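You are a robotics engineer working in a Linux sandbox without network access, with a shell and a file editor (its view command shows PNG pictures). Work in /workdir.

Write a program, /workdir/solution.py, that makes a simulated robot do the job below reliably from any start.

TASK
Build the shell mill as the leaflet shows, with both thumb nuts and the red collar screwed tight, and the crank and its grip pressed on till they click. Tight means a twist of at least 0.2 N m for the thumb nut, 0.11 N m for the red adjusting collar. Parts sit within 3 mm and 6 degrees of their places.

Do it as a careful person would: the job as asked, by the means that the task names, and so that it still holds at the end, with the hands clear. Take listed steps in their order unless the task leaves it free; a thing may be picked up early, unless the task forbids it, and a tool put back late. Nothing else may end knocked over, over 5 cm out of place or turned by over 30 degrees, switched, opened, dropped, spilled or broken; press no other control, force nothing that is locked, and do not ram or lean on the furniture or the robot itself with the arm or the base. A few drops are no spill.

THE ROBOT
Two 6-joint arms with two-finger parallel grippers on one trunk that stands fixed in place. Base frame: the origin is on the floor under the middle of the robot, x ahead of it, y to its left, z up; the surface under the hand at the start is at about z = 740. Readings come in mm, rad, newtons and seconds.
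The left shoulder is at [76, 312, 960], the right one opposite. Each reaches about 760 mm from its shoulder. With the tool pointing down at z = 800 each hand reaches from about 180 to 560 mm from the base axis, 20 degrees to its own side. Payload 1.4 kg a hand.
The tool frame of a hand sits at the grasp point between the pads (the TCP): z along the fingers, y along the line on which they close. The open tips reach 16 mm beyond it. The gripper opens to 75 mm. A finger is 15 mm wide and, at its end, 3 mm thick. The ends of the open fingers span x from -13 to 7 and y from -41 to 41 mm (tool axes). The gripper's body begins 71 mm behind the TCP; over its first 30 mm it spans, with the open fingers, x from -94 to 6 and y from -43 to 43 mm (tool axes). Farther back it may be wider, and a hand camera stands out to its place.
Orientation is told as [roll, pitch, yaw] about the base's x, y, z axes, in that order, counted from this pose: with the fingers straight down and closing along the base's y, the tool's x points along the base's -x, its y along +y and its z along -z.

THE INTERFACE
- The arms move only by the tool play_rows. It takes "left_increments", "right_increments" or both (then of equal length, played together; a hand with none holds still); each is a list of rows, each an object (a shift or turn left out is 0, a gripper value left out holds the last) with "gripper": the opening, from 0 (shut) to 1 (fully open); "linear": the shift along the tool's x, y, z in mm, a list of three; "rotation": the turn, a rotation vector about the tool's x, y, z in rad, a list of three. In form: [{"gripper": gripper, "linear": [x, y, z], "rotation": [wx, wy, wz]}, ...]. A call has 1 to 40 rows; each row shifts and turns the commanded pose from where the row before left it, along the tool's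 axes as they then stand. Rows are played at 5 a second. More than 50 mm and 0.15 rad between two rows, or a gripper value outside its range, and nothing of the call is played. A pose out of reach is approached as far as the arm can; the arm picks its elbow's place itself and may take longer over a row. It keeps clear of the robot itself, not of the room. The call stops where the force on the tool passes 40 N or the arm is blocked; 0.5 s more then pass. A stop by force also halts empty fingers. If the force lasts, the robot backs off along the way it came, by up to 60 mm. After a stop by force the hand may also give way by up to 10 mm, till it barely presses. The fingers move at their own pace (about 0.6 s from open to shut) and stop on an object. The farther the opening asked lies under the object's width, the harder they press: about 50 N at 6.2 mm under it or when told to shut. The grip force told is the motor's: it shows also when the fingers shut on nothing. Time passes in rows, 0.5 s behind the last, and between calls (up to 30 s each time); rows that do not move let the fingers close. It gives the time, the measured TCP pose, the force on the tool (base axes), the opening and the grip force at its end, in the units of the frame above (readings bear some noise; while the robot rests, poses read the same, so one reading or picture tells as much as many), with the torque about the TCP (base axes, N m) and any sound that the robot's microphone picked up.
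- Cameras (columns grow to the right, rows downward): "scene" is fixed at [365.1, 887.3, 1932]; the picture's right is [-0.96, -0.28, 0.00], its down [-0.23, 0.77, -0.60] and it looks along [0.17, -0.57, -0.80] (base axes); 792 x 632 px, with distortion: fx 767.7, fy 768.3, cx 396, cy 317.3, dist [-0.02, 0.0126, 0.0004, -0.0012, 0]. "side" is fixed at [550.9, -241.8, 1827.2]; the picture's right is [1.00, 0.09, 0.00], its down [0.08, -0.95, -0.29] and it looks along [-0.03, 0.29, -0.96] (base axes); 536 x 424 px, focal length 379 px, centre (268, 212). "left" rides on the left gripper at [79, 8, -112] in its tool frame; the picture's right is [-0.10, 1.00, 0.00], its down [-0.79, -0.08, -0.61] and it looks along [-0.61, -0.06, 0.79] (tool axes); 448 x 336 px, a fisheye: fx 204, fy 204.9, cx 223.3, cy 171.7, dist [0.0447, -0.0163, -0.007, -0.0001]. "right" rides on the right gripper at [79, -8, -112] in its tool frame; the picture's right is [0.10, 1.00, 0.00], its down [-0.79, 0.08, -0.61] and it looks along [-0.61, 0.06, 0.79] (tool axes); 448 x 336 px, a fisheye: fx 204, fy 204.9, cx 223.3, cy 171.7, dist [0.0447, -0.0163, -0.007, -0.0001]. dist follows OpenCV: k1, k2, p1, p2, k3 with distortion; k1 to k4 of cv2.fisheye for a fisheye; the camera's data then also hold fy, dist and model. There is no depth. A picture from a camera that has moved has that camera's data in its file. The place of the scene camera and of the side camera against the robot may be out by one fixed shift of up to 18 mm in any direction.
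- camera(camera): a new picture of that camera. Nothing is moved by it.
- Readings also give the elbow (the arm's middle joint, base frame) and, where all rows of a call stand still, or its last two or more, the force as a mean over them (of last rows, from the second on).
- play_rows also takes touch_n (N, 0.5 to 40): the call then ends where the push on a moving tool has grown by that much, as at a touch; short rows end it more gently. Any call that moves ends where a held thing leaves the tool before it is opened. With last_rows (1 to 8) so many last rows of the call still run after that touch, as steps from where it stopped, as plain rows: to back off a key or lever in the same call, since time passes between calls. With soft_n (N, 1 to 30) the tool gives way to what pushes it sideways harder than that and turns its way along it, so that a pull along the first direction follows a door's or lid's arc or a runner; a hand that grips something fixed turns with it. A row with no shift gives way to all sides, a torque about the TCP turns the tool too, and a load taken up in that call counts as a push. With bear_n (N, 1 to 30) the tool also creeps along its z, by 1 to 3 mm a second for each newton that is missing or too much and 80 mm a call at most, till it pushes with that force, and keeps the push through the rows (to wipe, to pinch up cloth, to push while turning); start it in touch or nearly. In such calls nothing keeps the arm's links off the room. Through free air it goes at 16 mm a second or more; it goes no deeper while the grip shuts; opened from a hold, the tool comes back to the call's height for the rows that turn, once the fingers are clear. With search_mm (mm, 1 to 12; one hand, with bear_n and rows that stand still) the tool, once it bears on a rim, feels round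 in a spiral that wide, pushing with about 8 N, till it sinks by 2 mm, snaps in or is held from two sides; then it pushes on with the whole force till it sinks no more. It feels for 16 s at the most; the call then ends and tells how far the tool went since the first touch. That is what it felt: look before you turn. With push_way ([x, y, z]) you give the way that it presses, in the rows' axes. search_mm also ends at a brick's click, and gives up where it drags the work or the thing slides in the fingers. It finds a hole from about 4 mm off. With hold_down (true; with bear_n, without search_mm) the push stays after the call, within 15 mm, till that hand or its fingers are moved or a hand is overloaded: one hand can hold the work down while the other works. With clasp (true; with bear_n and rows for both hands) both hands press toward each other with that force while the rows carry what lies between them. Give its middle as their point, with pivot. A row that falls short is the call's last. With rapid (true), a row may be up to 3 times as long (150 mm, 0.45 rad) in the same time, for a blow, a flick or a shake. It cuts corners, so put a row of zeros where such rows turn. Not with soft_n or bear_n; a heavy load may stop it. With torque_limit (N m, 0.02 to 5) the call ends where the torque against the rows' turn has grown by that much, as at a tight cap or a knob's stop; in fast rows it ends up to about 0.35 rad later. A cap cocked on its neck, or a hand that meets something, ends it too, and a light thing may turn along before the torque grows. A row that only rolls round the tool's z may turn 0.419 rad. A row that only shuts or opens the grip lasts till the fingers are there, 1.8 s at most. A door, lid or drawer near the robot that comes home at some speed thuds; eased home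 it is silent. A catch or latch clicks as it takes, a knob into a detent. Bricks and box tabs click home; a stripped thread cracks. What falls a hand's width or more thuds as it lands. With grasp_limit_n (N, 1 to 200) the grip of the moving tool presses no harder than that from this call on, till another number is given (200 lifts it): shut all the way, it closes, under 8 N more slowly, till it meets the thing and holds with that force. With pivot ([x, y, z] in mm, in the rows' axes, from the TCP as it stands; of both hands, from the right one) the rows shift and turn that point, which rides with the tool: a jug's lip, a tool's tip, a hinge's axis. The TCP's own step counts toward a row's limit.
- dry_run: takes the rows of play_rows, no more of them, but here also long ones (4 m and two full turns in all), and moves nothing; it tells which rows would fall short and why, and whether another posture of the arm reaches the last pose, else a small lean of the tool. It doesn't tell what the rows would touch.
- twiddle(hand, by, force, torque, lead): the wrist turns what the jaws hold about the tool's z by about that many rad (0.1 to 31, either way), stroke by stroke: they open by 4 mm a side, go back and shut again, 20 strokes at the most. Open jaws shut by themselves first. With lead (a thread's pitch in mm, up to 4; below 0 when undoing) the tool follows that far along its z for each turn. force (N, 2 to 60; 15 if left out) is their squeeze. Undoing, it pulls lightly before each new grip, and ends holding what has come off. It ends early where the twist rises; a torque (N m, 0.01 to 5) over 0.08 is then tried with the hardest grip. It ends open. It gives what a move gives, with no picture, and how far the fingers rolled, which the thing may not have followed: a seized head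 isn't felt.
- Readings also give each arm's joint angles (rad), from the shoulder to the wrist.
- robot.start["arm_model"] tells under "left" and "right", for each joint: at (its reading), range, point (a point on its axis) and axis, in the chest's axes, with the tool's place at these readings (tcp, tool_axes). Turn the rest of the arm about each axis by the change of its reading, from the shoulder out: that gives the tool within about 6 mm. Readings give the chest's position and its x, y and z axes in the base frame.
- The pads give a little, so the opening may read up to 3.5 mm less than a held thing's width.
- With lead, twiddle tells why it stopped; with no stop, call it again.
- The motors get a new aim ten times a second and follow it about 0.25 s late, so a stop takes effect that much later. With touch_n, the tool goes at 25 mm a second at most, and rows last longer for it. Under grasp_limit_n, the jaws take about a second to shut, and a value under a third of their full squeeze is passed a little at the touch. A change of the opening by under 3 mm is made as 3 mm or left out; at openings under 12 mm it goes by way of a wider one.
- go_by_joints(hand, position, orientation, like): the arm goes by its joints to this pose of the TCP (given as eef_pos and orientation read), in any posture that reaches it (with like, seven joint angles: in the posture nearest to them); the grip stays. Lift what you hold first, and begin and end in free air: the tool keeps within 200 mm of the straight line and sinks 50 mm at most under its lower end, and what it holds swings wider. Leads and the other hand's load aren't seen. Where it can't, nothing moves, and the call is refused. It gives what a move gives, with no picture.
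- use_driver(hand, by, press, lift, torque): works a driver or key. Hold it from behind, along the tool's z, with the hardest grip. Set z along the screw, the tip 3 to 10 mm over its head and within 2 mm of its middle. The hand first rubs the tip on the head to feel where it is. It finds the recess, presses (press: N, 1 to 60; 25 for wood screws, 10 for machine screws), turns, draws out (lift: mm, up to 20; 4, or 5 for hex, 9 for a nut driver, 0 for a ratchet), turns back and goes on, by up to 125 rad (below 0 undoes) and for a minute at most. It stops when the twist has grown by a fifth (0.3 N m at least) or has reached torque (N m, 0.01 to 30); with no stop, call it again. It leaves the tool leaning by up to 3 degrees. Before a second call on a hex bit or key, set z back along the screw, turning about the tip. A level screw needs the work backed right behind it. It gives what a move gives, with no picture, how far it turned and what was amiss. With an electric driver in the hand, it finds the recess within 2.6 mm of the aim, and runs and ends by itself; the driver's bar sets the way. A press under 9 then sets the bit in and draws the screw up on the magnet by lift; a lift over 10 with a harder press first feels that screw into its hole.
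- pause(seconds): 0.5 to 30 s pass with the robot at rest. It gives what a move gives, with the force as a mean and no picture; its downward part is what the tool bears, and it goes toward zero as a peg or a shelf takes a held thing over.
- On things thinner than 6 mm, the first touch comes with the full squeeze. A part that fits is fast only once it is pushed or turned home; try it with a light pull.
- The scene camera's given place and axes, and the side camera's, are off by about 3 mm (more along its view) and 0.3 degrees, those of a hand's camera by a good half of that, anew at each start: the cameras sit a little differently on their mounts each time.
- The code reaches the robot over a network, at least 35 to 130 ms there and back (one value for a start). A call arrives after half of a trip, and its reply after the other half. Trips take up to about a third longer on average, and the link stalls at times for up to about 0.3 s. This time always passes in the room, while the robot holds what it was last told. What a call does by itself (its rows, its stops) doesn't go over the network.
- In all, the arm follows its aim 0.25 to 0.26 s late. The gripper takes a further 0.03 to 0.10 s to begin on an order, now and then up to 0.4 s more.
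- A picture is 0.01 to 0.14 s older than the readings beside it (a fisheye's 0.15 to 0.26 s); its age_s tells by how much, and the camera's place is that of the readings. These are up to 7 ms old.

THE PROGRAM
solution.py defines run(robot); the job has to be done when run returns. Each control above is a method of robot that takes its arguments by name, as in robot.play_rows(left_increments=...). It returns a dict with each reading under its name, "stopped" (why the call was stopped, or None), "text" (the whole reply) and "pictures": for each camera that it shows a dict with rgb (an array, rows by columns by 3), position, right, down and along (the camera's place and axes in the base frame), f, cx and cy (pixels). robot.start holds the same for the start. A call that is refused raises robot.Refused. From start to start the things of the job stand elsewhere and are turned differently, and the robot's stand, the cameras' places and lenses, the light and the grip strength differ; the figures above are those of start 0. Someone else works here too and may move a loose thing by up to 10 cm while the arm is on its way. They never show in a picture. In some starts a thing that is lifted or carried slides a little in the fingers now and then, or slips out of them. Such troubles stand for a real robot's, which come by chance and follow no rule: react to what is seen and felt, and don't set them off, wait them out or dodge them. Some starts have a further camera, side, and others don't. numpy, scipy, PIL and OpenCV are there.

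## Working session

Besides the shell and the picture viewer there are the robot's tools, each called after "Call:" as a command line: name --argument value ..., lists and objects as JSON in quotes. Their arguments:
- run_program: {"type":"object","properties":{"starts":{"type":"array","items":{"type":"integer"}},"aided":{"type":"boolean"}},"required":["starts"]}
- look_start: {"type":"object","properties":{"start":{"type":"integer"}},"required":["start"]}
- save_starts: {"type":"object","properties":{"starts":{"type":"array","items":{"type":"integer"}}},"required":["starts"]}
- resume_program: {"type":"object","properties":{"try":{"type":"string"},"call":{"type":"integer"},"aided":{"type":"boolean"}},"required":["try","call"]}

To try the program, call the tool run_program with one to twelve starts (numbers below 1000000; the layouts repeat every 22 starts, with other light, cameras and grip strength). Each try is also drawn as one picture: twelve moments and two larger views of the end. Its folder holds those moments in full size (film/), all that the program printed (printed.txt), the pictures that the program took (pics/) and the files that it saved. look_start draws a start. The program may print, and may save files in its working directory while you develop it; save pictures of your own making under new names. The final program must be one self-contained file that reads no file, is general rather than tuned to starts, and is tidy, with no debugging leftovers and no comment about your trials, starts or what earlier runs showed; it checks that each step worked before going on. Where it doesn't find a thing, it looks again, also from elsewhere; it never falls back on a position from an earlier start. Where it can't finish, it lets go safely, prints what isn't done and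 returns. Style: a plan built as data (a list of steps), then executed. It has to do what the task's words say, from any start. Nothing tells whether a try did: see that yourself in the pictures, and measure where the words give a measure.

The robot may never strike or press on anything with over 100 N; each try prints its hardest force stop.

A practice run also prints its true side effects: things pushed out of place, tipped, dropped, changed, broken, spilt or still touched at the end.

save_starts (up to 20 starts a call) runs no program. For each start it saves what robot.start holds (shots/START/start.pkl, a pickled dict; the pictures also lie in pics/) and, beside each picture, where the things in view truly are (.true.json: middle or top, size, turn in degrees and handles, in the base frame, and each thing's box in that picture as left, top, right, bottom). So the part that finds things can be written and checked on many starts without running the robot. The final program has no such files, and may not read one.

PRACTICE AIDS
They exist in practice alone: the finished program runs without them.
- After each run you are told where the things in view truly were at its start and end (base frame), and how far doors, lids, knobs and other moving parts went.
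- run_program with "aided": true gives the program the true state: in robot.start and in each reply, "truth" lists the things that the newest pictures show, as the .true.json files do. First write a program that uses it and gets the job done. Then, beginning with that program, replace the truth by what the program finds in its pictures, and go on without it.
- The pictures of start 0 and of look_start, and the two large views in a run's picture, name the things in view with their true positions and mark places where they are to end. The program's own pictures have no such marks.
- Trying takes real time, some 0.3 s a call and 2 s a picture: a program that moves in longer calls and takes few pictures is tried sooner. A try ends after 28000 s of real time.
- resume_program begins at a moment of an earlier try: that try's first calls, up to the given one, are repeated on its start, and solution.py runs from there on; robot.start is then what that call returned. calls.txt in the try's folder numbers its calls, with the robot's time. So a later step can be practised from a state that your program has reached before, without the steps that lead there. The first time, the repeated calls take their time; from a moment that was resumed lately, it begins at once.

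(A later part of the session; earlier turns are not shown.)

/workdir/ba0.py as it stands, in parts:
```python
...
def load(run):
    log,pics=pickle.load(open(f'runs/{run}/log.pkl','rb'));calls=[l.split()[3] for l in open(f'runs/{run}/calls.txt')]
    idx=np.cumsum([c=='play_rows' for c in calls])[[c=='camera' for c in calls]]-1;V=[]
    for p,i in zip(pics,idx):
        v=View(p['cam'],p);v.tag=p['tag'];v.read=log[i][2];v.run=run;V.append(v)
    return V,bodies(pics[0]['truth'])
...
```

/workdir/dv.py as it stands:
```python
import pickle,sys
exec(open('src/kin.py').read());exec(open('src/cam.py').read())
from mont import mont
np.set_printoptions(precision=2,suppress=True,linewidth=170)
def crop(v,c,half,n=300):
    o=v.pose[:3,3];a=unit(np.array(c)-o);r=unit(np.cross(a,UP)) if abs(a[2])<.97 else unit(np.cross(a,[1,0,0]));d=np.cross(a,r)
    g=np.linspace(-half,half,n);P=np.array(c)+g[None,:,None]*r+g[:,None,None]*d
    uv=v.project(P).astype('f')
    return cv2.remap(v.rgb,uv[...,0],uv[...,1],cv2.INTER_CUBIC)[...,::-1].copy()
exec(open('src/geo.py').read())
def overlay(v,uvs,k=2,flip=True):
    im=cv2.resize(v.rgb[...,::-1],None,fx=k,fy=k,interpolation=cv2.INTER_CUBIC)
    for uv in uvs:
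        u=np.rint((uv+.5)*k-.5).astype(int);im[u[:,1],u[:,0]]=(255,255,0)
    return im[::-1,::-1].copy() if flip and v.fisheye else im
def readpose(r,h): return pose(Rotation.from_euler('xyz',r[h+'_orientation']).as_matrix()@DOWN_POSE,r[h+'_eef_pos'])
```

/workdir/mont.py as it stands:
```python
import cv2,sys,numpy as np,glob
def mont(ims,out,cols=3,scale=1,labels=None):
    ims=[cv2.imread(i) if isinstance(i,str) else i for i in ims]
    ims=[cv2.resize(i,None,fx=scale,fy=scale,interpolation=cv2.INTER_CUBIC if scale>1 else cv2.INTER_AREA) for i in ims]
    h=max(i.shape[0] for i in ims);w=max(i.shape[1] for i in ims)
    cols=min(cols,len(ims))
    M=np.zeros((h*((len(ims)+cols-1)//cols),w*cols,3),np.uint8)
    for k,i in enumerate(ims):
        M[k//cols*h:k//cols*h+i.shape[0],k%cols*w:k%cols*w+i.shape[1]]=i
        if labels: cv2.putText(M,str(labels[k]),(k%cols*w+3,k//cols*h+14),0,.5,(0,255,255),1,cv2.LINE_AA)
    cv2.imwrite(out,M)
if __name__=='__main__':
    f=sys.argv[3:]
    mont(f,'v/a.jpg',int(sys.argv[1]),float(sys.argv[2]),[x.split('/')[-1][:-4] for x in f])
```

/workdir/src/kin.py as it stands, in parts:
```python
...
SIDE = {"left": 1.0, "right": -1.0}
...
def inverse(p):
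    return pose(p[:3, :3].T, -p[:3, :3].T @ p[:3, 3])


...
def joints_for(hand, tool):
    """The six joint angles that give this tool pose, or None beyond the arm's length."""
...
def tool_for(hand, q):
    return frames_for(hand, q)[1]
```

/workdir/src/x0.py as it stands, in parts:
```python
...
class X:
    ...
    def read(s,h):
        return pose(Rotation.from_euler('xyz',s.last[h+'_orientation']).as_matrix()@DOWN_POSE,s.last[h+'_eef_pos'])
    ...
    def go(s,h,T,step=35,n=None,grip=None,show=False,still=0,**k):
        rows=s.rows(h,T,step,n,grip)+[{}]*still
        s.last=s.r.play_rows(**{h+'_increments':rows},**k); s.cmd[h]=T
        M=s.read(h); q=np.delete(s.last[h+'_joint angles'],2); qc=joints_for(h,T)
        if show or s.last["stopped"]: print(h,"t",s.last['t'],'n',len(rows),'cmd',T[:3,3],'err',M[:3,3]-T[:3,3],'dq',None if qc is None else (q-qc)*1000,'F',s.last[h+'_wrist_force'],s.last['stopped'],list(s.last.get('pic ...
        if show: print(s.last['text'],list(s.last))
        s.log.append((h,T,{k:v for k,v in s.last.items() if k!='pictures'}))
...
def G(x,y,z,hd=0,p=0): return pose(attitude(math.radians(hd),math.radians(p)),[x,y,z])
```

View /workdir/v/a.jpg

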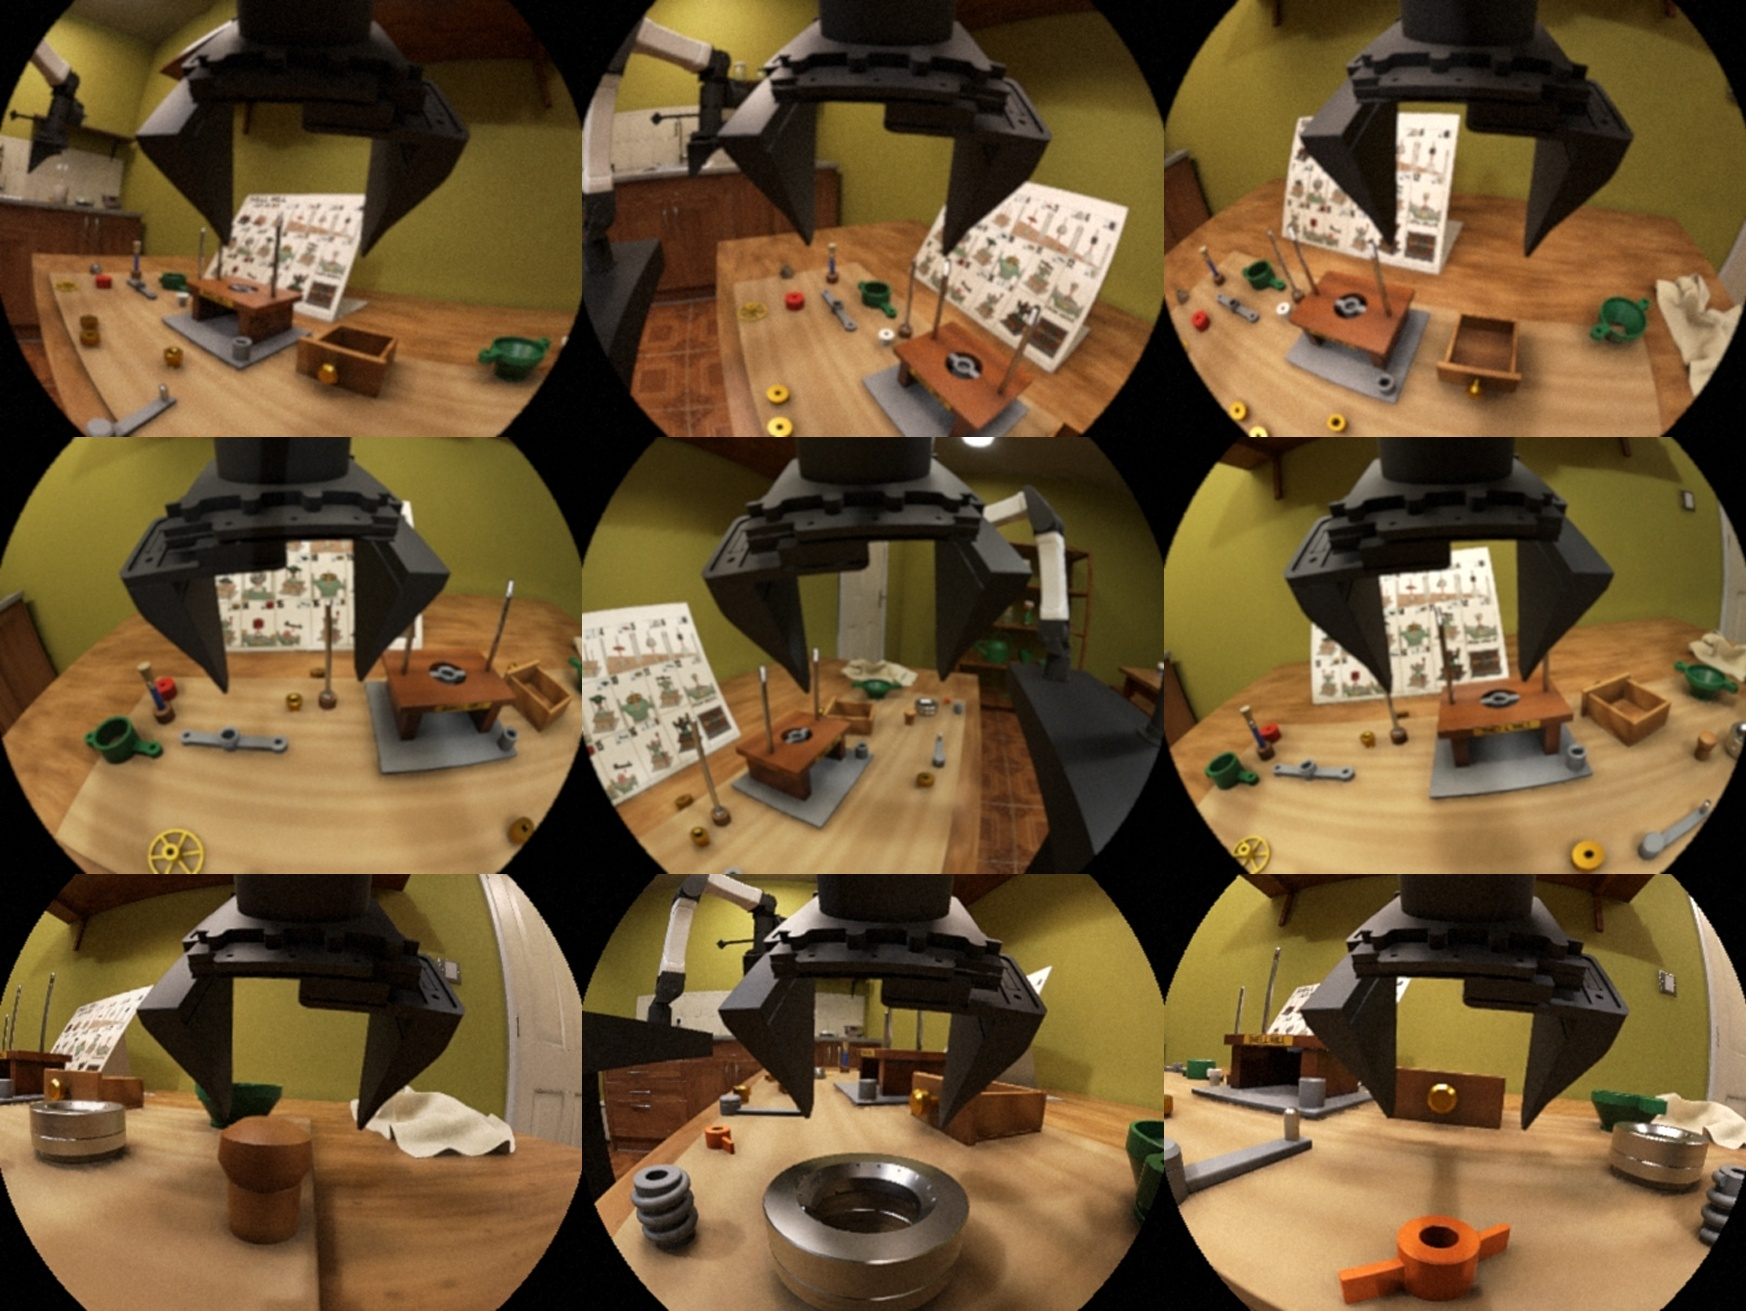

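```bash
cd /workdir && cat src/e4.py; head -c 5000 runs/008_start0/printed.txt; tail -25 runs/007_start0/solution.py; head -c 4500 runs/007_start0/printed.txt
```

```text
def run(robot):
    x=X(robot);h='right';rng=np.random.default_rng(0);L=[]
    def q(): return np.delete(x.last[h+'_joint angles'],2)
    def play(qs,tag,**k):
        rows=[]
        for a in qs:
            T=tool_for(h,a);rows+=x.rows(h,T,n=1);x.cmd[h]=T
        x.last=robot.play_rows(right_increments=rows,**k);L.append((tag,np.array(qs)-qd,q()-qd,x.read(h)[:3,3]-T0[:3,3]))
    for T0 in (G(555,0,1000,25,47),G(450,-200,900,15,35)):
        x.go(h,T0,20);qd=joints_for(h,T0)
        for a in list(range(0,40,2))+list(range(40,-30,-2))+list(range(-30,1,2)): play([qd+a*1e-3],'ramp')
        for a in [8,12,12,16,16,16,20,20,20,24,24,-8,-8,-12,-12,-16,-16,-16,-20,-20,-24,-24]: play([qd+a*1e-3,qd],'pulse')
        for k in range(8):
            play([qd-a*1e-3 for a in (15,30,40,40,34,28,22,17,12,8,4,0)],'approach')
    pickle.dump(L,open('L.pkl','wb'))
        for i in range(6):
            e=qd-q();o.append(f"{np.linalg.norm(x.read(h)[:3,3]-T[:3,3]):.1f}/{abs(e).max()*1000:.0f}")
            if mode=='A':
                big=abs(e)>.0015;same=(c-q())*np.sign(e)>.75*db
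                c=np.where(big,np.where(same,c+e*.8,qd+np.sign(e)*db*.75),c);c0=joints_for(h,x.cmd[h]);play([(c+c0)/2,c])
            if mode=='B':
                if i>0: c=c+e*.8
                play([c+db*a for a in(1.5,-1.5,1.3,-1.2,1,-.9,.7,-.5,0)])
            if mode=='C':
                C=x.cmd[h].copy();C[:3,3]+=T[:3,3]-x.read(h)[:3,3];x.go(h,C,n=2)
        print(mode,*o)
    x.go(h,G(440,-130,1000,20,40),grip=0);x.go(h,G(440,-130,800,20,40))
    def rep(tag):
        ax,M=frames_for(h,q());F=np.array(x.last.get(h+'_mean force',x.last[h+'_wrist_force']));N=np.array(x.last[h+'_wrist_torque'])
        print(tag,x.last[h+'_eef_pos'],x.last[h+'_orientation'],'dq',np.rint((q()-joints_for(h,x.cmd[h]))*1000),'F',F.round(0),'tau',np.array([(np.cross((M[:3,3]-p)/1000,F)+N)@a for p,a in ax]).round(1),x.last['stopped'])
    for z in (780,770,760,750,740,730,720,710,780):
        x.go(h,G(440,-130,z,20,40),5,still=3);rep(z)
    way=(x.cmd[h][:3,:3].T@-UP).tolist()
    for f in(5,20):
        x.last=robot.play_rows(right_increments=[{}]*15,bear_n=f,push_way=way);rep(f)
        print([l for l in x.last['text'].split('\n') if not l.startswith(('left','right_','chest'))])
        x.last=robot.play_rows(right_increments=[{}]*3);rep('after')
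    x.go(h,G(440,-130,820,20,40),10,still=2);rep('up40')
    x.go(h,G(440,-130,760,20,40),5,touch_n=5);rep('touch');print([l for l in x.last['text'].split('\n') if not l.startswith(('left','right_','chest'))])
    x.go(h,G(440,-130,800,20,40),10,still=2);rep('up40')
A 6.0/12 2.5/5 1.1/6 1.8/7 3.8/4 0.6/2
B 4.9/14 1.2/2 2.1/4 2.6/4 1.5/4 1.5/3
C 4.7/11 3.8/9 3.4/27 3.9/27 2.1/20 6.6/10
A 6.4/20 1.6/4 1.7/13 1.3/10 5.9/6 3.0/9
B 6.4/19 2.0/6 5.8/15 4.6/8 0.8/5 5.3/11
C 6.0/13 3.5/14 0.6/21 0.5/21 1.0/23 1.1/23
780 [440.8, -127.4, 786.1] [-0.003, -0.705, 0.358] dq [  6. -17.  -3.  13.   1.  -2.] F [1. 1. 2.] tau [ 0.3 -1.1 -1.  -0.4 -0.1  0. ] None
770 [441.7, -127.1, 775.9] [-0.003, -0.707, 0.358] dq [  6. -14.  -7.  12.   1.  -2.] F [0. 1. 3.] tau [ 0.3 -1.3 -1.  -0.4 -0.1 -0. ] None
760 [443.3, -126.1, 772.1] [-0.002, -0.719, 0.356] dq [  6. -33.  -4.  17.   1.  -2.] F [-3. -0.  7.] tau [ 0.5 -2.1 -0.5 -0.1 -0.1  0. ] None
750 [448.9, -123.3, 771.5] [0.002, -0.747, 0.354] dq [  6. -53.  -5.   7.   1.  -2.] F [-6. -2. 12.] tau [ 0.4 -3.7 -0.7 -0.2 -0.1 -0. ] None
right t 81.7 n 5 cmd [ 440. -130.  740.] err [17.1 10.7 34.1] dq [  7.09 -76.99  -4.55 -12.77   1.42  -1.6 ] F [-0.1, 1.1, -0.4] stopped in row 5 (right hand): the force on the tool passed its limit at 40 N (the readings are from after the stop); the commanded pose is now the measured one []
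740 [457.1, -119.3, 774.1] [0.007, -0.791, 0.351] dq [  7. -77.  -5. -13.   1.  -2.] F [-10.  -4.  20.] tau [ 0.3 -6.4 -1.2 -0.7  0.  -0. ] stopped in row 5 (right hand): the force on the tool passed its limit at 40 N (the readings are from after the stop); the commanded pose is now the measured one
730 [459.5, -118.3, 772.6] [0.009, -0.805, 0.349] dq [   6. -102.   -2.   -2.    1.   -2.] F [-3. -1.  7.] tau [ 0.1 -2.1 -0.4 -0.2  0.   0. ] None
720 [468.7, -114.0, 772.2] [0.016, -0.854, 0.344] dq [   7. -112.    1.  -47.    3.   -2.] F [-7. -3. 11.] tau [ 0.1 -3.3  0.1 -0.1  0.1 -0. ] None
710 [479.7, -108.7, 771.8] [0.023, -0.902, 0.338] dq [   7. -115.   -7.  -82.    3.   -2.] F [-4. -1.  8.] tau [ 0.1 -2.8 -0.8 -0.6  0.  -0. ] None
780 [453.0, -121.9, 804.4] [0.005, -0.778, 0.352] dq [  6. -50.  -3. -29.   1.  -4.] F [ 3.  1. -3.] tau [-0.   0.8 -0.5 -0.3 -0.   0. ] None
5 [459.3, -118.2, 772.7] [0.007, -0.799, 0.351] dq [   7.   74.    2. -176.    3.   -2.] F [-1. -0.  4.] tau [ 0.1 -1.4 -0.5 -0.2 -0.   0. ] None
['t: 93.8', "right joints allow a turn about the tool's z of: [1.92, -2.094]", 'stops so far: 1, the hardest at 40 N']
after [459.3, -118.2, 772.7] [0.007, -0.799, 0.351] dq [   7.   74.    2. -176.    3.   -2.] F [-3. -1.  6.] tau [ 0.1 -1.7 -0.3 -0.1 -0.   0. ] None
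20 [464.5, -116.2, 774.0] [0.011, -0.827, 0.347] dq [   7.   85.    2. -216.    3.   -2.] F [-8. -3. 13.] tau [ 0.3 -4.  -0.3 -0.3 -0.  -0. ] stopped in row 4 (right hand): the force on the tool passed its limit at 40 N (the readings are from after the stop); the commanded pose is now the measured one
['t: 96.2', "right joints allow a turn about the tool's z of: [1.92, -2.094]", 'stops so far: 2, the hardest at 40 N', 'stopped in row 4 (right hand): the force on the tool passed its limit at 40 N (the readings are from after the stop); the commanded pose is now the measured one']
after [464.5, -116.2, 774.0] [0.011, -0.827, 0.347] dq [   7.   85.   -0. -216.    3.   -2.] F [-0.  0.  0.] tau [ 0.1 -0.1 -0.  -0.  -0.   0. ] None
up40 [460.6, -118.4, 806.6] [0.009, -0.818, 0.349] dq [   6.   86.   34. -241.    1.   -4.] F [ 4.  2. -4.] tau [ 0.2  1.1 -0.4 -0.3 -0.1  0. ] None
right t 100.5 n 12 cmd [ 440. -130.  760.] err [20.9 12.6 43.5] dq [  7.09 -93.9   -7.74 -20.67   3.42  -3.6 ] F [0.9, 0.9, -1.4] stopped in row 4 (right hand): the force on the tool changed by as much as was asked; the commanded pose now lies on the row's line, as far along as the tool got []
touch [460.9, -117.4, 803.5] [0.008, -0.82, 0.351] dq [  7. -94.  -8. -21.   3.  -4.] F [ 1.  1. -1.] tau [ 0.2  0.3 -0.1 -0.1 -0.1  0. ] stopped in row 4 (right hand): the force on the tool changed by as much as was asked; the commanded pose now lies on the row's line, as far along as the tool got
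['t: 100.5', "right joints allow a turn about the tool's z of: [1.92, -2.094]", 'stops so far: 2, the hardest at 40 N', "stopped in row 4 (right hand): the force on the tool changed by as much as was asked; the commanded pose now lies on the row's line, as far along as the tool got"]
up40 [453.4, -121.6, 841.2] [0.009, -0.815, 0.351] dq [   6. -101.   11.  -27.    1.   -4.] F [ 2.  1. -4.] tau [-0.   1.3  0.6  0.2 -0.   0. ] None
```

```bash
cd /workdir && rm -f v/a.jpg && python3 mont.py 3 0.8 shots/1/pics/000_scene.png shots/2/pics/000_scene.png shots/7/pics/000_scene.png shots/12/pics/000_scene.png shots/16/pics/000_scene.png shots/18/pics/000_scene.png
```

```text
(no output)
```

View /workdir/v/a.jpg

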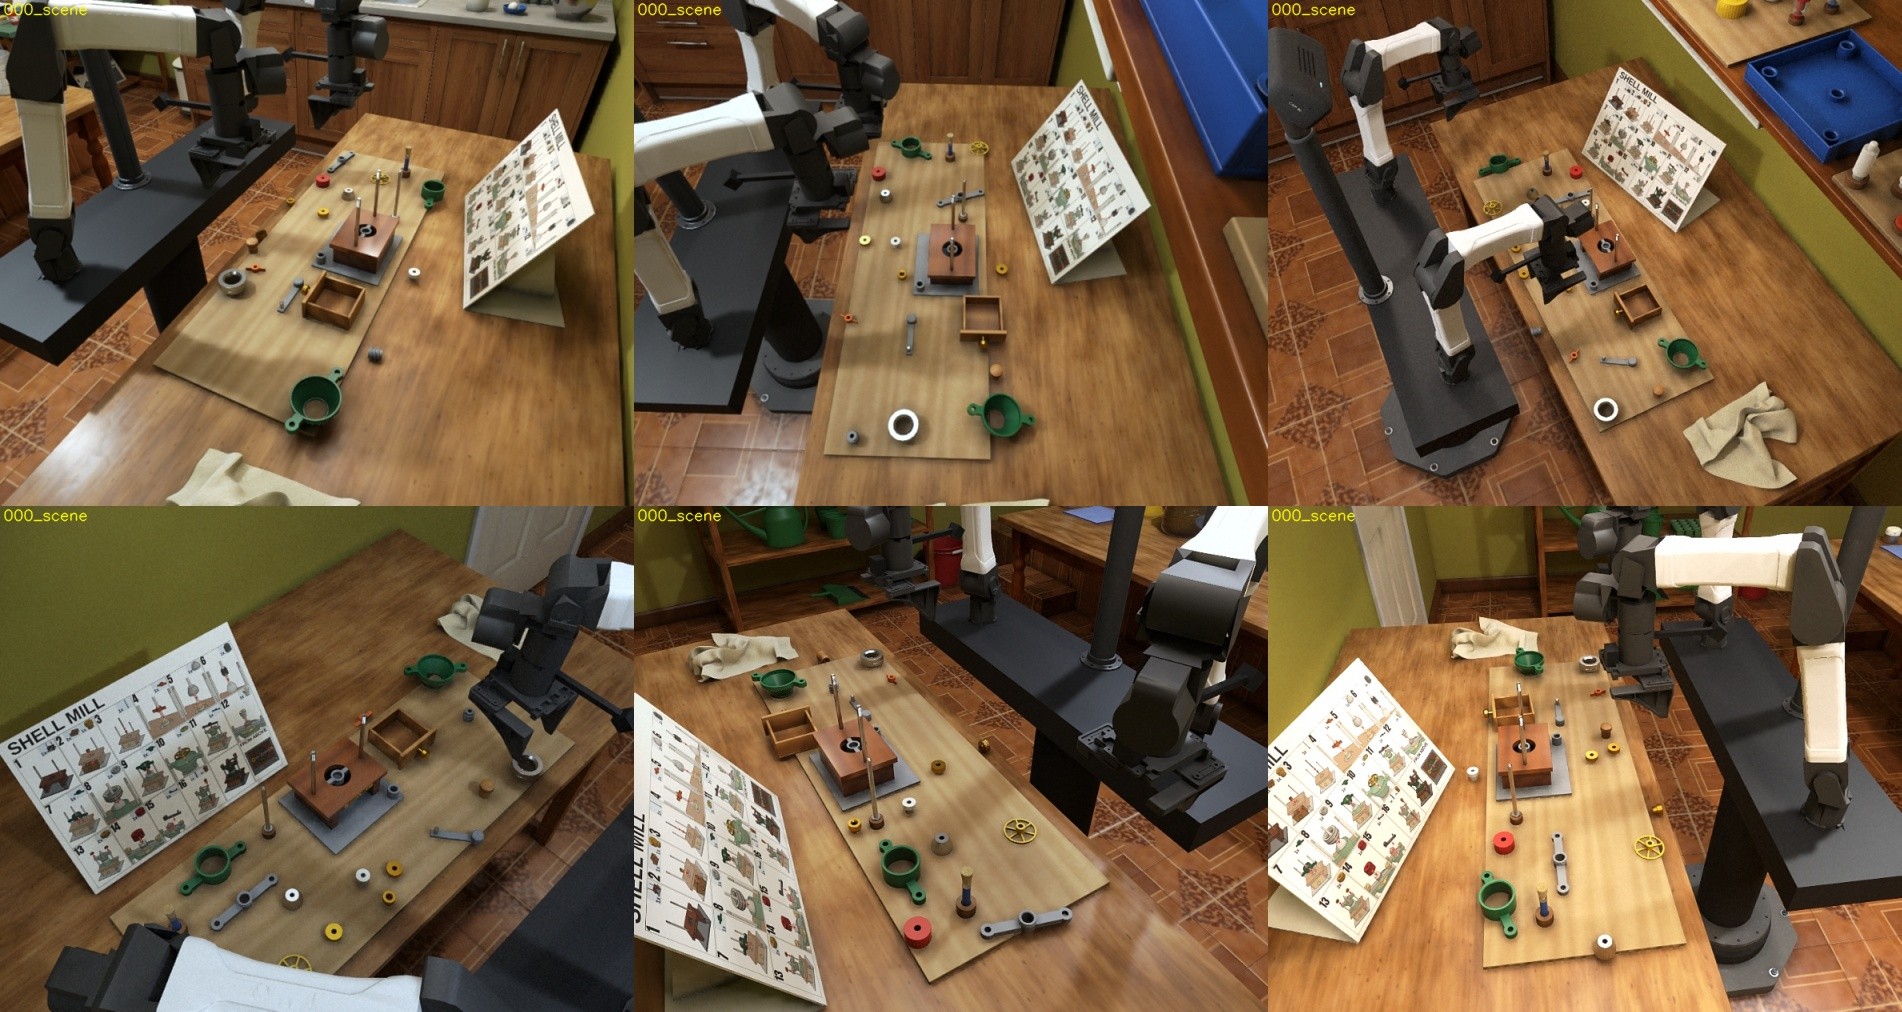

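```bash
cd /workdir && cat d6.py; python3 -c "
import pickle,numpy as np
np.set_printoptions(precision=1,suppress=True,linewidth=170)
L=pickle.load(open('runs/008_start0/L.pkl','rb'))
for i,(t,c,q,p) in enumerate(L[:101]):
    if t!='ramp' or i%2==0: print(t[0],np.rint(c[0,0]*1000),np.rint(q*1000).astype(int),p)
"; head -12 runs/008_start0/calls.txt
```

```text
from dv import *
import glob
L=pickle.load(open(sorted(glob.glob('runs/*/L.pkl'))[-1],'rb'))
im=np.full((1140,1600,3),255,'u1')
for j in range(6):
    y0=100+190*j;k=2.3;dx=1580/len(L)
    for g in(-20,-10,0,10,20): cv2.line(im,(0,int(y0-g*k)),(1600,int(y0-g*k)),(150,)*3 if g==0 else (225,)*3)
    for i,(t,c,q,e) in enumerate(L):
        cv2.circle(im,(int(5+i*dx),int(y0-k*1000*c[0 if t=='pulse' else -1][j])),1,(0,0,255),-1);cv2.circle(im,(int(5+i*dx),int(y0-k*1000*q[j])),2,(255,0,0),-1)
cv2.imwrite('v/a.png',im);print(np.array([e for t,c,q,e in L if t=='approach']).T.round(1))
r 0.0 [  4 -23  22  10  11   8] [-6.1 -2.8  2.4]
r 4.0 [  4 -18  22   1   9   8] [-4.4 -1.4  1.4]
r 8.0 [  9 -11  20   1  11  10] [-5.6  1.2 -1.6]
r 12.0 [ 9 -6 20 12 11 10] [-6.9  0.5 -6.2]
r 16.0 [13 -2 23 10 12 10] [-7.6  1.  -8.9]
r 20.0 [13  7 25 17 14 13] [ -9.5   0.9 -16.4]
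r 24.0 [18 10 27 24 17 22] [-11.9   2.4 -18.4]
r 28.0 [21 12 34 25 21 25] [-14.1   2.5 -23. ]
r 32.0 [28 14 39 31 26 29] [-17.3   4.4 -26.1]
r 36.0 [32 15 43 31 30 32] [-18.8   4.7 -29.2]
r 40.0 [34 21 44 36 31 34] [-20.1   4.7 -32.2]
r 36.0 [32 24 41 34 30 32] [-19.2   4.9 -33.6]
r 32.0 [30 24 41 34 30 32] [-18.6   4.1 -33.7]
r 28.0 [28 24 39 31 31 32] [-17.3   4.1 -32.5]
r 24.0 [27 24 32 22 28 29] [-14.3   4.6 -28.8]
r 20.0 [23 24 27 19 24 24] [-11.8   4.6 -25.6]
r 16.0 [21 24 23 17 24 24] [-10.4   3.9 -24.3]
r 12.0 [18 22 23 13 23 22] [ -8.9   3.  -22.9]
r 8.0 [13 22 20 13 17 17] [ -7.3   1.4 -22. ]
r 4.0 [ 9 21 11 12 14 10] [ -4.8   1.2 -17.5]
r 0.0 [ 4 17 11 -1  7  6] [ -1.8   0.6 -13.4]
r -4.0 [ 0 15 -1 -2  4  3] [ 1.   0.3 -7.6]
r -8.0 [-1 14 -1 -8  2  1] [ 2.8 -0.  -5.8]
r -12.0 [ -6  10  -1 -11  -3  -4] [ 4.2 -1.7 -3.1]
r -16.0 [ -8   3 -13 -11  -3  -8] [ 6.4 -2.1  4.7]
r -20.0 [-17  -2 -17 -15 -14 -16] [ 8.8 -4.3  9.9]
r -24.0 [-20  -4 -17 -20 -16 -20] [10.5 -5.4 11.6]
r -28.0 [-22 -11 -17 -25 -17 -22] [11.6 -5.6 16.1]
r -28.0 [-26 -16 -18 -29 -23 -25] [13.1 -6.7 20.8]
r -24.0 [-24 -16 -13 -30 -23 -25] [12.1 -6.3 18.7]
r -20.0 [-24 -16  -6 -25 -23 -25] [ 9.9 -6.8 15. ]
r -16.0 [-19 -16  -6 -20 -16 -22] [ 8.2 -6.1 14.6]
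r -12.0 [-17 -14  -1 -11 -16 -22] [ 5.9 -6.6 10.6]
r -8.0 [-15 -14   1  -6 -17 -13] [ 3.9 -5.7  8.9]
r -4.0 [-12 -14   2  -6 -14  -6] [ 2.4 -3.8  8.1]
r 0.0 [ -5 -14   2  -1  -7  -2] [ 0.1 -2.3  7.1]
p 8.0 [ -3 -14  15  -1  -3   1] [-1.7 -2.2  2.2]
p 12.0 [ -1 -13  13   3   0   5] [-2.7 -2.4  1.6]
p 12.0 [ -3 -13   9   5  -2   1] [-1.9 -2.7  2.6]
p 16.0 [  0 -11  22  -6   4   5] [-2.5 -1.6 -1.4]
p 16.0 [ 2 -9 16  1  5  6] [-3.3 -1.1 -1.3]
p 16.0 [ 2 -9  9  8  5  3] [-3.  -1.8  0.6]
p 20.0 [ 2 -7 15  6  4  6] [-3.8 -1.9 -2.9]
p 20.0 [ 4 -6 16  6  4  5] [-4.6 -0.6 -4. ]
p 20.0 [ 6 -6 18  1  4  6] [-4.3  0.3 -3.8]
p 24.0 [ 6 -6 23  1  5  6] [-5.1 -0.1 -6.3]
p 24.0 [ 4 -6 25  1  5  5] [-5.  -1.3 -7.1]
p -8.0 [ 0 -6 16 -2  2  1] [-1.9 -1.4 -2.5]
p -8.0 [ 4 -6 15 -4  5 -1] [-2.  -0.1 -2.2]
p -12.0 [-1 -6 15 -6  2 -2] [-0.5 -1.8 -1.2]
p -12.0 [-1 -6 13 -8  0 -4] [ 0.  -1.4 -0.8]
p -16.0 [  0  -7  16 -11   0  -4] [-0.6 -1.3 -1.4]
p -16.0 [-1 -7 11 -8  0 -4] [-0.1 -1.4  0.5]
p -16.0 [ -1  -9  22 -16   0  -4] [ 0.2 -1.7 -1.5]
p -20.0 [-3 -7  9 -4  0 -6] [-0.2 -2.1  1.2]
p -20.0 [-5 -7  6 -6 -3 -1] [ 0.9 -1.9  2.9]
p -24.0 [-6 -7 11 -9 -7 -2] [ 1.5 -2.4  1.5]
p -24.0 [ -6  -9  18 -13  -7  -2] [ 1.1 -3.  -0.4]
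a -15.0 [ -6 -21   8  -9 -14  -2] [ 1.1 -1.9 10.1]
a -15.0 [ -6 -19   8 -11 -14  -8] [ 1.6 -2.2  9.9]
a -15.0 [ -5 -19  -1  -6  -9  -8] [ 1.4 -1.5 12.8]
a -15.0 [ -5 -18  -8  -2  -5  -4] [ 1.9 -1.6 13.1]
a -15.0 [ -6 -14  -8   5 -10  -2] [ 0.7 -1.8 10. ]
a -15.0 [ -8 -11 -11   6 -12  -4] [ 1.9 -2.3  9.4]
a -15.0 [ -8 -11 -10   5 -10  -4] [ 1.5 -2.3  8.8]
a -15.0 [ -6 -11   2  -2  -7  -4] [ 1.2 -2.6  4.9]
1 3.6 s play_rows
2 4.3 s play_rows
3 5.1 s play_rows
4 5.8 s play_rows
5 6.8 s play_rows
6 7.5 s play_rows
7 8.3 s play_rows
8 9.0 s play_rows
9 9.8 s play_rows
10 10.6 s play_rows
11 11.4 s play_rows
12 12.1 s play_rows
```

```bash
cd /workdir && rm -f ba0.pkl && cat > src/e5.py <<'EOF'
import time,os
def run(robot):
    x=X(robot);h='right';L=[];t0=time.time()
    def q(): return joints_for(h,x.read(h))
    T0=G(555,0,1000,25,47);x.go(h,T0,20);qd=joints_for(h,T0)
    d=robot.dry_run(right_increments=[{'linear':[0,0,1]}]);print(d)
    def series(tag,n,f):
        o=[]
        for i in range(n):
            x.last=f(i);o.append(np.r_[(q()-qd)*1000,x.read(h)[:3,3]-T0[:3,3]])
        o=np.array(o);L.append((tag,o));print(tag,'J1',np.rint(o[:,0]).astype(int),'J3',np.rint(o[:,2]).astype(int))
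    P=lambda rows,**k:robot.play_rows(right_increments=rows,**k)
    def loop(amps,sg=np.ones(6)):
        rows=[]
        for a in amps:
            T=tool_for(h,qd+a*1e-3*sg);rows+=x.rows(h,T,n=1);x.cmd[h]=T
        return rows
    series('still',14,lambda i:P([{}]))
    series('pause',6,lambda i:robot.pause(seconds=1))
    series('other',8,lambda i:robot.play_rows(left_increments=[{'linear':[0,0,(-1)**i]}]))
    series('grip',8,lambda i:P([{'gripper':.5+.2*(i%2)}]))
    series('tiny',14,lambda i:P([{'linear':[0,0,.05*(-1)**i]}]))
    series('one',14,lambda i:P([{'linear':[0,0,1]},{'linear':[0,0,-1]}]))
    series('loop',24,lambda i:P(loop((-40,-40,-20,-10,0))))
    series('loop+still',14,lambda i:P(loop((-40,-40,-20,-10,0))+[{}]*3))
    series('loop,still',14,lambda i:P(loop((-40,-40,-20,-10,0)) if i%2==0 else [{}]))
    series('looptouch',14,lambda i:P(loop((-40,-40,-20,-10,0)),touch_n=35))
    series('looprapid',14,lambda i:P(loop((-40,-40,-20,-10,0)),rapid=True))
    print(robot.dry_run(right_increments=[{'linear':[0,0,1]}])['text'])
    x.go(h,G(330,-200,1000,0,0),30)
    for tgt in (G(330,-200,770,0,0),G(260,-200,770,0,0),G(220,-200,770,0,0),G(280,-200,770,0,40),G(250,-200,800,0,20),G(300,0,770,0,40),G(260,0,770,0,20),G(260,400,1000,0,20)):
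        D=inverse(x.cmd[h])@tgt
        print(tgt[:3,3],robot.dry_run(right_increments=x.rows(h,tgt,n=10))['text'])
    t=time.time();a=np.random.rand(300,300);[a@a for i in range(50)];sum(i*i for i in range(3000000));print('cpu',time.time()-t,os.cpu_count(),os.getcwd(),'real',time.time()-t0,x.last['t'])
    pickle.dump(L,open('L.pkl','wb'))
EOF
cat src/kin.py src/x0.py src/e5.py > solution.py; python3 -c "
import time,numpy as np
t=time.time();a=np.random.rand(300,300);[a@a for i in range(50)];sum(i*i for i in range(3000000));print('cpu',time.time()-t)"
```

```text
cpu 0.17683863639831543
```

Call:
run_program --starts '[0]' --aided true

```text
start 0: the program ran to its end; ended at 237 s after 156 calls; force stops 0; side effects: none; picture: runs/009_start0/film.png
truly, at the start (base frame, mm): meal drawer middle [550.0, -130.0, 771.0], turned -90.0 degrees; brass foot bush middle [332.0, -1.0, 759.0], turned -8.0 degrees; mill spindle middle [580.0, 195.0, 822.0], turned -90.0 degrees; orange sweeper middle [342.0, -148.0, 755.0], turned 129.0 degrees; cone burr middle [452.0, 273.0, 761.0], turned 81.0 degrees; feed worm middle [347.0, -246.0, 761.0], turned 78.0 degrees; burr housing middle [590.0, 310.0, 765.0], turned -90.0 degrees; ring burr middle [415.0, -260.0, 762.0], turned -90.0 degrees; green hopper middle [549.0, -320.0, 769.0], turned -5.0 degrees; finger guard middle [465.0, 354.0, 756.0], turned 121.0 degrees; mill bridge middle [619.0, 468.0, 759.0], turned -82.0 degrees; white top bush middle [543.0, 197.0, 760.0], turned 46.0 degrees; burr brush middle [540.0, 420.0, 794.0], turned -90.0 degrees; thumb nut middle [386.0, 66.0, 756.0], turned 133.0 degrees; thumb nut middle [351.0, 212.0, 756.0], turned 139.0 degrees; red adjusting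 collar middle [363.0, 410.0, 760.0], turned -59.0 degrees
truly, at the end (base frame, mm): meal drawer middle [550.0, -130.0, 771.0], turned -90.0 degrees; brass foot bush middle [332.0, -1.0, 759.0], turned -8.0 degrees; mill spindle middle [580.0, 195.0, 822.0], turned -90.0 degrees; orange sweeper middle [342.0, -148.0, 755.0], turned 129.0 degrees; cone burr middle [452.0, 273.0, 761.0], turned 81.0 degrees; feed worm middle [347.0, -246.0, 761.0], turned 78.0 degrees; burr housing middle [590.0, 310.0, 765.0], turned -90.0 degrees; ring burr middle [415.0, -260.0, 762.0], turned -90.0 degrees; green hopper middle [549.0, -320.0, 769.0], turned -5.0 degrees; finger guard middle [465.0, 354.0, 756.0], turned 121.0 degrees; mill bridge middle [619.0, 468.0, 759.0], turned -82.0 degrees; white top bush middle [543.0, 197.0, 760.0], turned 46.0 degrees; burr brush middle [540.0, 420.0, 794.0], turned -90.0 degrees; thumb nut middle [386.0, 66.0, 756.0], turned 133.0 degrees; thumb nut middle [351.0, 212.0, 756.0], turned 139.0 degrees; red adjusting collar middle [363.0, 410.0, 760.0], turned -59.0 degrees
0.0, 760.0], 'size': [38.0, 38.0, 22.0], 'yaw': -59.0, 'tilt': 0, 'foot_top_z': [749.0, 771.0]}], 'pictures': {}}
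still J1 [4 4 4 4 4 3 3 3 4 3 3 3 3 4] J3 [24 24 23 23 24 23 23 23 21 21 21 25 24 22]
pause J1 [3 3 3 3 3 2] J3 [22 21 21 20 19 18]
other J1 [2 2 2 2 2 2 2 2] J3 [18 17 17 17 17 17 16 16]
grip J1 [2 2 1 1 1 1 1 2] J3 [17 18 18 17 18 17 17 16]
tiny J1 [2 3 1 1 1 1 1 1 1 1 1 1 1 1] J3 [16 17 17 16 16 14 16 16 16 16 15 15 15 14]
one J1 [1 1 1 0 0 0 0 1 1 1 1 1 1 1] J3 [ 7  8 10  8 10 10  9  9  9  9  9 10 10  9]
loop J1 [-8 -5 -7 -5 -6 -6 -7 -7 -9 -8 -5 -6 -4 -9 -6 -5 -4 -3 -7 -5 -1 -5 -5 -4] J3 [ 15  -1  -6 -25 -21 -21  -2 -25 -20 -19  -6 -24 -17 -20 -18 -24 -23 -19 -16 -23 -21 -29  -6 -24]
loop+still J1 [ -5  -6  -5  -7  -6  -5  -5  -7  -5  -4 -10  -5  -4  -4] J3 [-30 -42 -23 -30 -40 -28 -21 -30 -47 -38 -37 -35 -32 -19]
loop,still J1 [-6 -6 -9 -9 -9 -9 -5 -6 -8 -8 -6 -6 -9 -8] J3 [-31 -31 -57 -60 -55 -55 -54 -53 -48 -48 -47 -45 -48 -45]
looptouch J1 [ -7  -8  -8  -7  -4  -8  -5  -7  -7  -7  -8  -6 -12  -9] J3 [-47 -40 -57 -45 -53 -47 -50 -50 -60 -57 -54 -56 -61 -74]
looprapid J1 [ -9  -8  -6  -6  -7  -9  -8  -8  -6  -9 -12  -8  -7  -8] J3 [ -66  -71  -58  -73  -74  -79  -77  -82 -108  -79  -78  -61  -77  -85]
every row is in reach
[ 330. -200.  770.] every row is in reach
[ 260. -200.  770.] every row is in reach
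[ 220. -200.  770.] every row is in reach
[ 280. -200.  770.] right hand would fall short: row 9, 10 (row 9: the arm would meet the robot's body; short by 22.0 mm and 0.07 rad; no clear posture reaches the last pose from here; it does with the tool turned by [0.0, 0.524, 0.0] rad about the base axes)
[ 250. -200.  800.] every row is in reach
[300.   0. 770.] right hand would fall short: row 9, 10 (row 9: the arm would meet the robot's body; short by 23.0 mm and 0.052 rad; no clear posture reaches the last pose from here; it does with the tool turned by [-0.297, 0.367, -0.244] rad about the base axes)
[260.   0. 770.] right hand would fall short: row 10 (row 10: the arm would meet the robot's body; short by 19.0 mm and 0.017 rad; no clear posture reaches the last pose from here; it does with the tool turned by [-0.175, 0.192, -0.07] rad about the base axes)
[ 260.  400. 1000.] right hand would fall short: row 4, 5, 6, 7, 8, 9, 10 (row 4: joint 4 at its end (1 is at the shoulder); short by 22.0 mm and 0.017 rad; no clear posture reaches the last pose from here)
cpu 0.20133662223815918 2 /workdir/runs/009_start0 real 154.936429977417 236.7
```

```bash
cd /workdir && head -c 400 runs/009_start0/printed.txt; python3 -c "
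import pickle,numpy as np
np.set_printoptions(precision=1,suppress=True,linewidth=170)
L=pickle.load(open('runs/009_start0/L.pkl','rb'))
print()
for t,o in L: print(t,o.mean(0),o.std(0))
print(L[6][1][:12])
"; ps aux | head -20
```

```text
{'stopped': None, 'text': 'every row is in reach', 'every row is in reach': '', 'truth': [{'name': 'meal drawer', 'centre': [550.0, -130.0, 771.0], 'size': [100.0, 118.0, 45.0], 'yaw': -90.0, 'tilt': 0, 'foot_top_z': [749.0, 794.0]}, {'name': 'brass foot bush', 'centre': [332.0, -1.0, 759.0], 'size': [22.0, 22.0, 20.0], 'yaw': -8.0, 'tilt': 0, 'foot_top_z': [749.0, 769.0]}, {'name': 'mill spindle'
still [  3.7 -23.5  22.9   4.4  10.3   8.5  -5.2  -2.4   3.4] [0.4 0.6 1.3 1.3 0.7 0.5 0.3 0.2 0.1]
pause [  3.  -21.8  20.    4.1  10.8   8.6  -4.4  -2.5   3.7] [0.3 0.7 1.4 0.6 0.2 0.2 0.2 0.1 0.1]
other [  2.  -20.1  16.9   5.5  10.1   8.   -3.9  -2.7   3.8] [0.1 0.4 0.7 0.3 0.1 0.1 0.1 0.  0. ]
grip [  1.5 -20.1  17.4   3.8   8.8   6.3  -3.6  -2.7   3.8] [0.3 0.4 0.7 0.3 0.9 0.5 0.1 0.1 0. ]
tiny [  1.3 -17.4  15.6   3.2   8.5   4.7  -3.1  -2.5   3.1] [0.5 0.7 0.8 0.5 0.8 0.6 0.3 0.2 0.2]
one [  0.9 -12.4   8.9   3.7   8.1   4.7  -2.   -2.    2.9] [0.3 0.4 0.9 1.6 0.9 0.7 0.2 0.2 0.2]
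loop [ -5.7  -7.9 -16.4  -0.8  -8.9  -6.    3.2  -0.5  11. ] [ 1.8  3.5 10.   5.3  2.6  2.3  1.1  1.1  3.3]
loop+still [ -5.5   6.  -32.3  10.9 -12.1  -6.    3.7   0.6   7.7] [1.5 1.6 7.9 2.6 3.2 2.1 1.1 0.6 2.7]
loop,still [ -7.4   9.6 -48.3  18.6 -15.2  -9.1   5.    0.6  10.9] [1.4 3.2 8.4 4.4 2.7 3.  1.  0.4 1.8]
looptouch [ -7.4  14.5 -53.6  24.9 -12.5  -8.9   5.1   0.1   9.4] [1.8 2.3 8.1 4.4 3.2 1.8 1.  0.7 2.8]
looprapid [ -7.9  26.6 -76.3  37.9 -15.5 -10.5   6.4   1.1   9.6] [ 1.5  5.3 11.5  7.6  2.7  2.6  0.8  0.7  3.7]
[[ -7.6 -11.4  14.5 -12.9 -12.5  -8.5   1.1  -2.5   2.4]
 [ -4.9 -15.2  -0.5  -7.8  -7.6  -4.6   1.7  -1.    9.8]
 [ -7.4 -13.7  -5.8  -8.1  -7.9  -7.3   3.3  -1.8  11.1]
 [ -4.6  -3.9 -24.9   2.2  -8.2 -10.    3.8   0.3  11.7]
 [ -6.1  -4.7 -21.1   0.3  -6.6  -7.6   4.1  -0.7  10.9]
 [ -6.5 -10.4 -20.7  -2.8 -10.5  -2.7   4.   -0.   14.4]
 [ -6.6 -12.1  -1.6 -10.   -9.4  -4.4   2.7  -1.2   8.8]
 [ -6.8  -9.5 -24.9   5.6  -9.6  -3.7   3.4  -0.8  14.3]
 [ -9.2  -6.3 -19.8  -2.7 -10.7  -9.9   5.   -1.6  11.7]
 [ -8.   -6.7 -19.2   1.9 -13.2  -6.    3.5  -1.   11. ]
 [ -4.9  -5.6  -6.1   3.8  -2.1  -5.2   1.4  -2.3   5. ]
 [ -6.4  -5.  -23.9   0.2  -9.6  -5.4   4.3  -0.1  12.2]]
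USER       PID %CPU %MEM    VSZ   RSS TTY      STAT START   TIME COMMAND
root         1  0.3  0.3  65840 13500 ?        S<Ll Dec23   0:10 /process_api --firecracker-init --addr 0.0.0.0:2024 --max-ws-buffer-size 32768 --block-local-connections --log-vsock-port 5002 --control-vsock-port 5001 --listen-vsock-port 2024 --tcp-readiness-only --auth-required
root         2  0.0  0.0      0     0 ?        S    Dec23   0:00 [kthreadd]
root         3  0.0  0.0      0     0 ?        S    Dec23   0:00 [pool_workqueue_release]
root         4  0.0  0.0      0     0 ?        I<   Dec23   0:00 [kworker/R-rcu_gp]
root         5  0.0  0.0      0     0 ?        I<   Dec23   0:00 [kworker/R-sync_wq]
root         6  0.0  0.0      0     0 ?        I<   Dec23   0:00 [kworker/R-kvfree_rcu_reclaim]
root         7  0.0  0.0      0     0 ?        I<   Dec23   0:00 [kworker/R-slub_flushwq]
root         8  0.0  0.0      0     0 ?        I<   Dec23   0:00 [kworker/R-netns]
root        10  0.0  0.0      0     0 ?        I<   Dec23   0:00 [kworker/0:0H-kblockd]
root        13  0.0  0.0      0     0 ?        I<   Dec23   0:00 [kworker/R-mm_percpu_wq]
root        14  0.0  0.0      0     0 ?        S    Dec23   0:00 [ksoftirqd/0]
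root        15  0.0  0.0      0     0 ?        I    Dec23   0:00 [rcu_preempt]
root        16  0.0  0.0      0     0 ?        S    Dec23   0:00 [rcu_exp_par_gp_kthread_worker/0]
root        17  0.0  0.0      0     0 ?        S    Dec23   0:00 [rcu_exp_gp_kthread_worker]
root        18  0.0  0.0      0     0 ?        S    Dec23   0:00 [migration/0]
root        19  0.0  0.0      0     0 ?        I<   Dec23   0:00 [kworker/R-vmap_drain]
root        20  0.0  0.0      0     0 ?        I<   Dec23   0:00 [kworker/R-vmap_drain_helpers]
root        21  0.0  0.0      0     0 ?        S    Dec23   0:00 [cpuhp/0]
root        22  0.0  0.0      0     0 ?        S    Dec23   0:00 [cpuhp/1]
```

```bash
cd /workdir && cat > src/e5.py <<'EOF'
def run(robot):
    x=X(robot);L={}
    for h in SIDE: x.go(h,G(470,300*SIDE[h],1000,0,45),30)
    def P(rows,**k):
        x.last=robot.play_rows(right_increments=rows,left_increments=rows,**k);return [x.last[h+'_eef_pos'][1] for h in SIDE]
    sg=1
    for n,st,N in((1,.4,20),(1,.9,20),(1,1.5,20),(1,3,20),(8,.4,16),(3,1,16),(1,8,12)):
        P([{'linear':[0,-sg*(15+n*st*N/2)/4,0]}]*4);P([{'linear':[0,sg*3,0]}]*5)
        o=np.array([P([{'linear':[0,sg*st,0]}]*n) for i in range(N)]);o=(o-[300,-300])*sg-n*st*(np.arange(N)[:,None]+1-N/2)
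        print(n,st,o[:,0].round(1),'\n     ',o[:,1].round(1));P([{'linear':[0,-sg*(n*st*N/2)/4,0]}]*4);sg=-sg
    o=np.array([P([{'linear':[0,-15,0]},{},{'linear':[0,10,0]},{'linear':[0,5,0]}]) for i in range(40)])-[300,-300]
    print(o.T.round(1))
EOF
cat src/kin.py src/x0.py src/e5.py > solution.py
```

```text
(no output)
```

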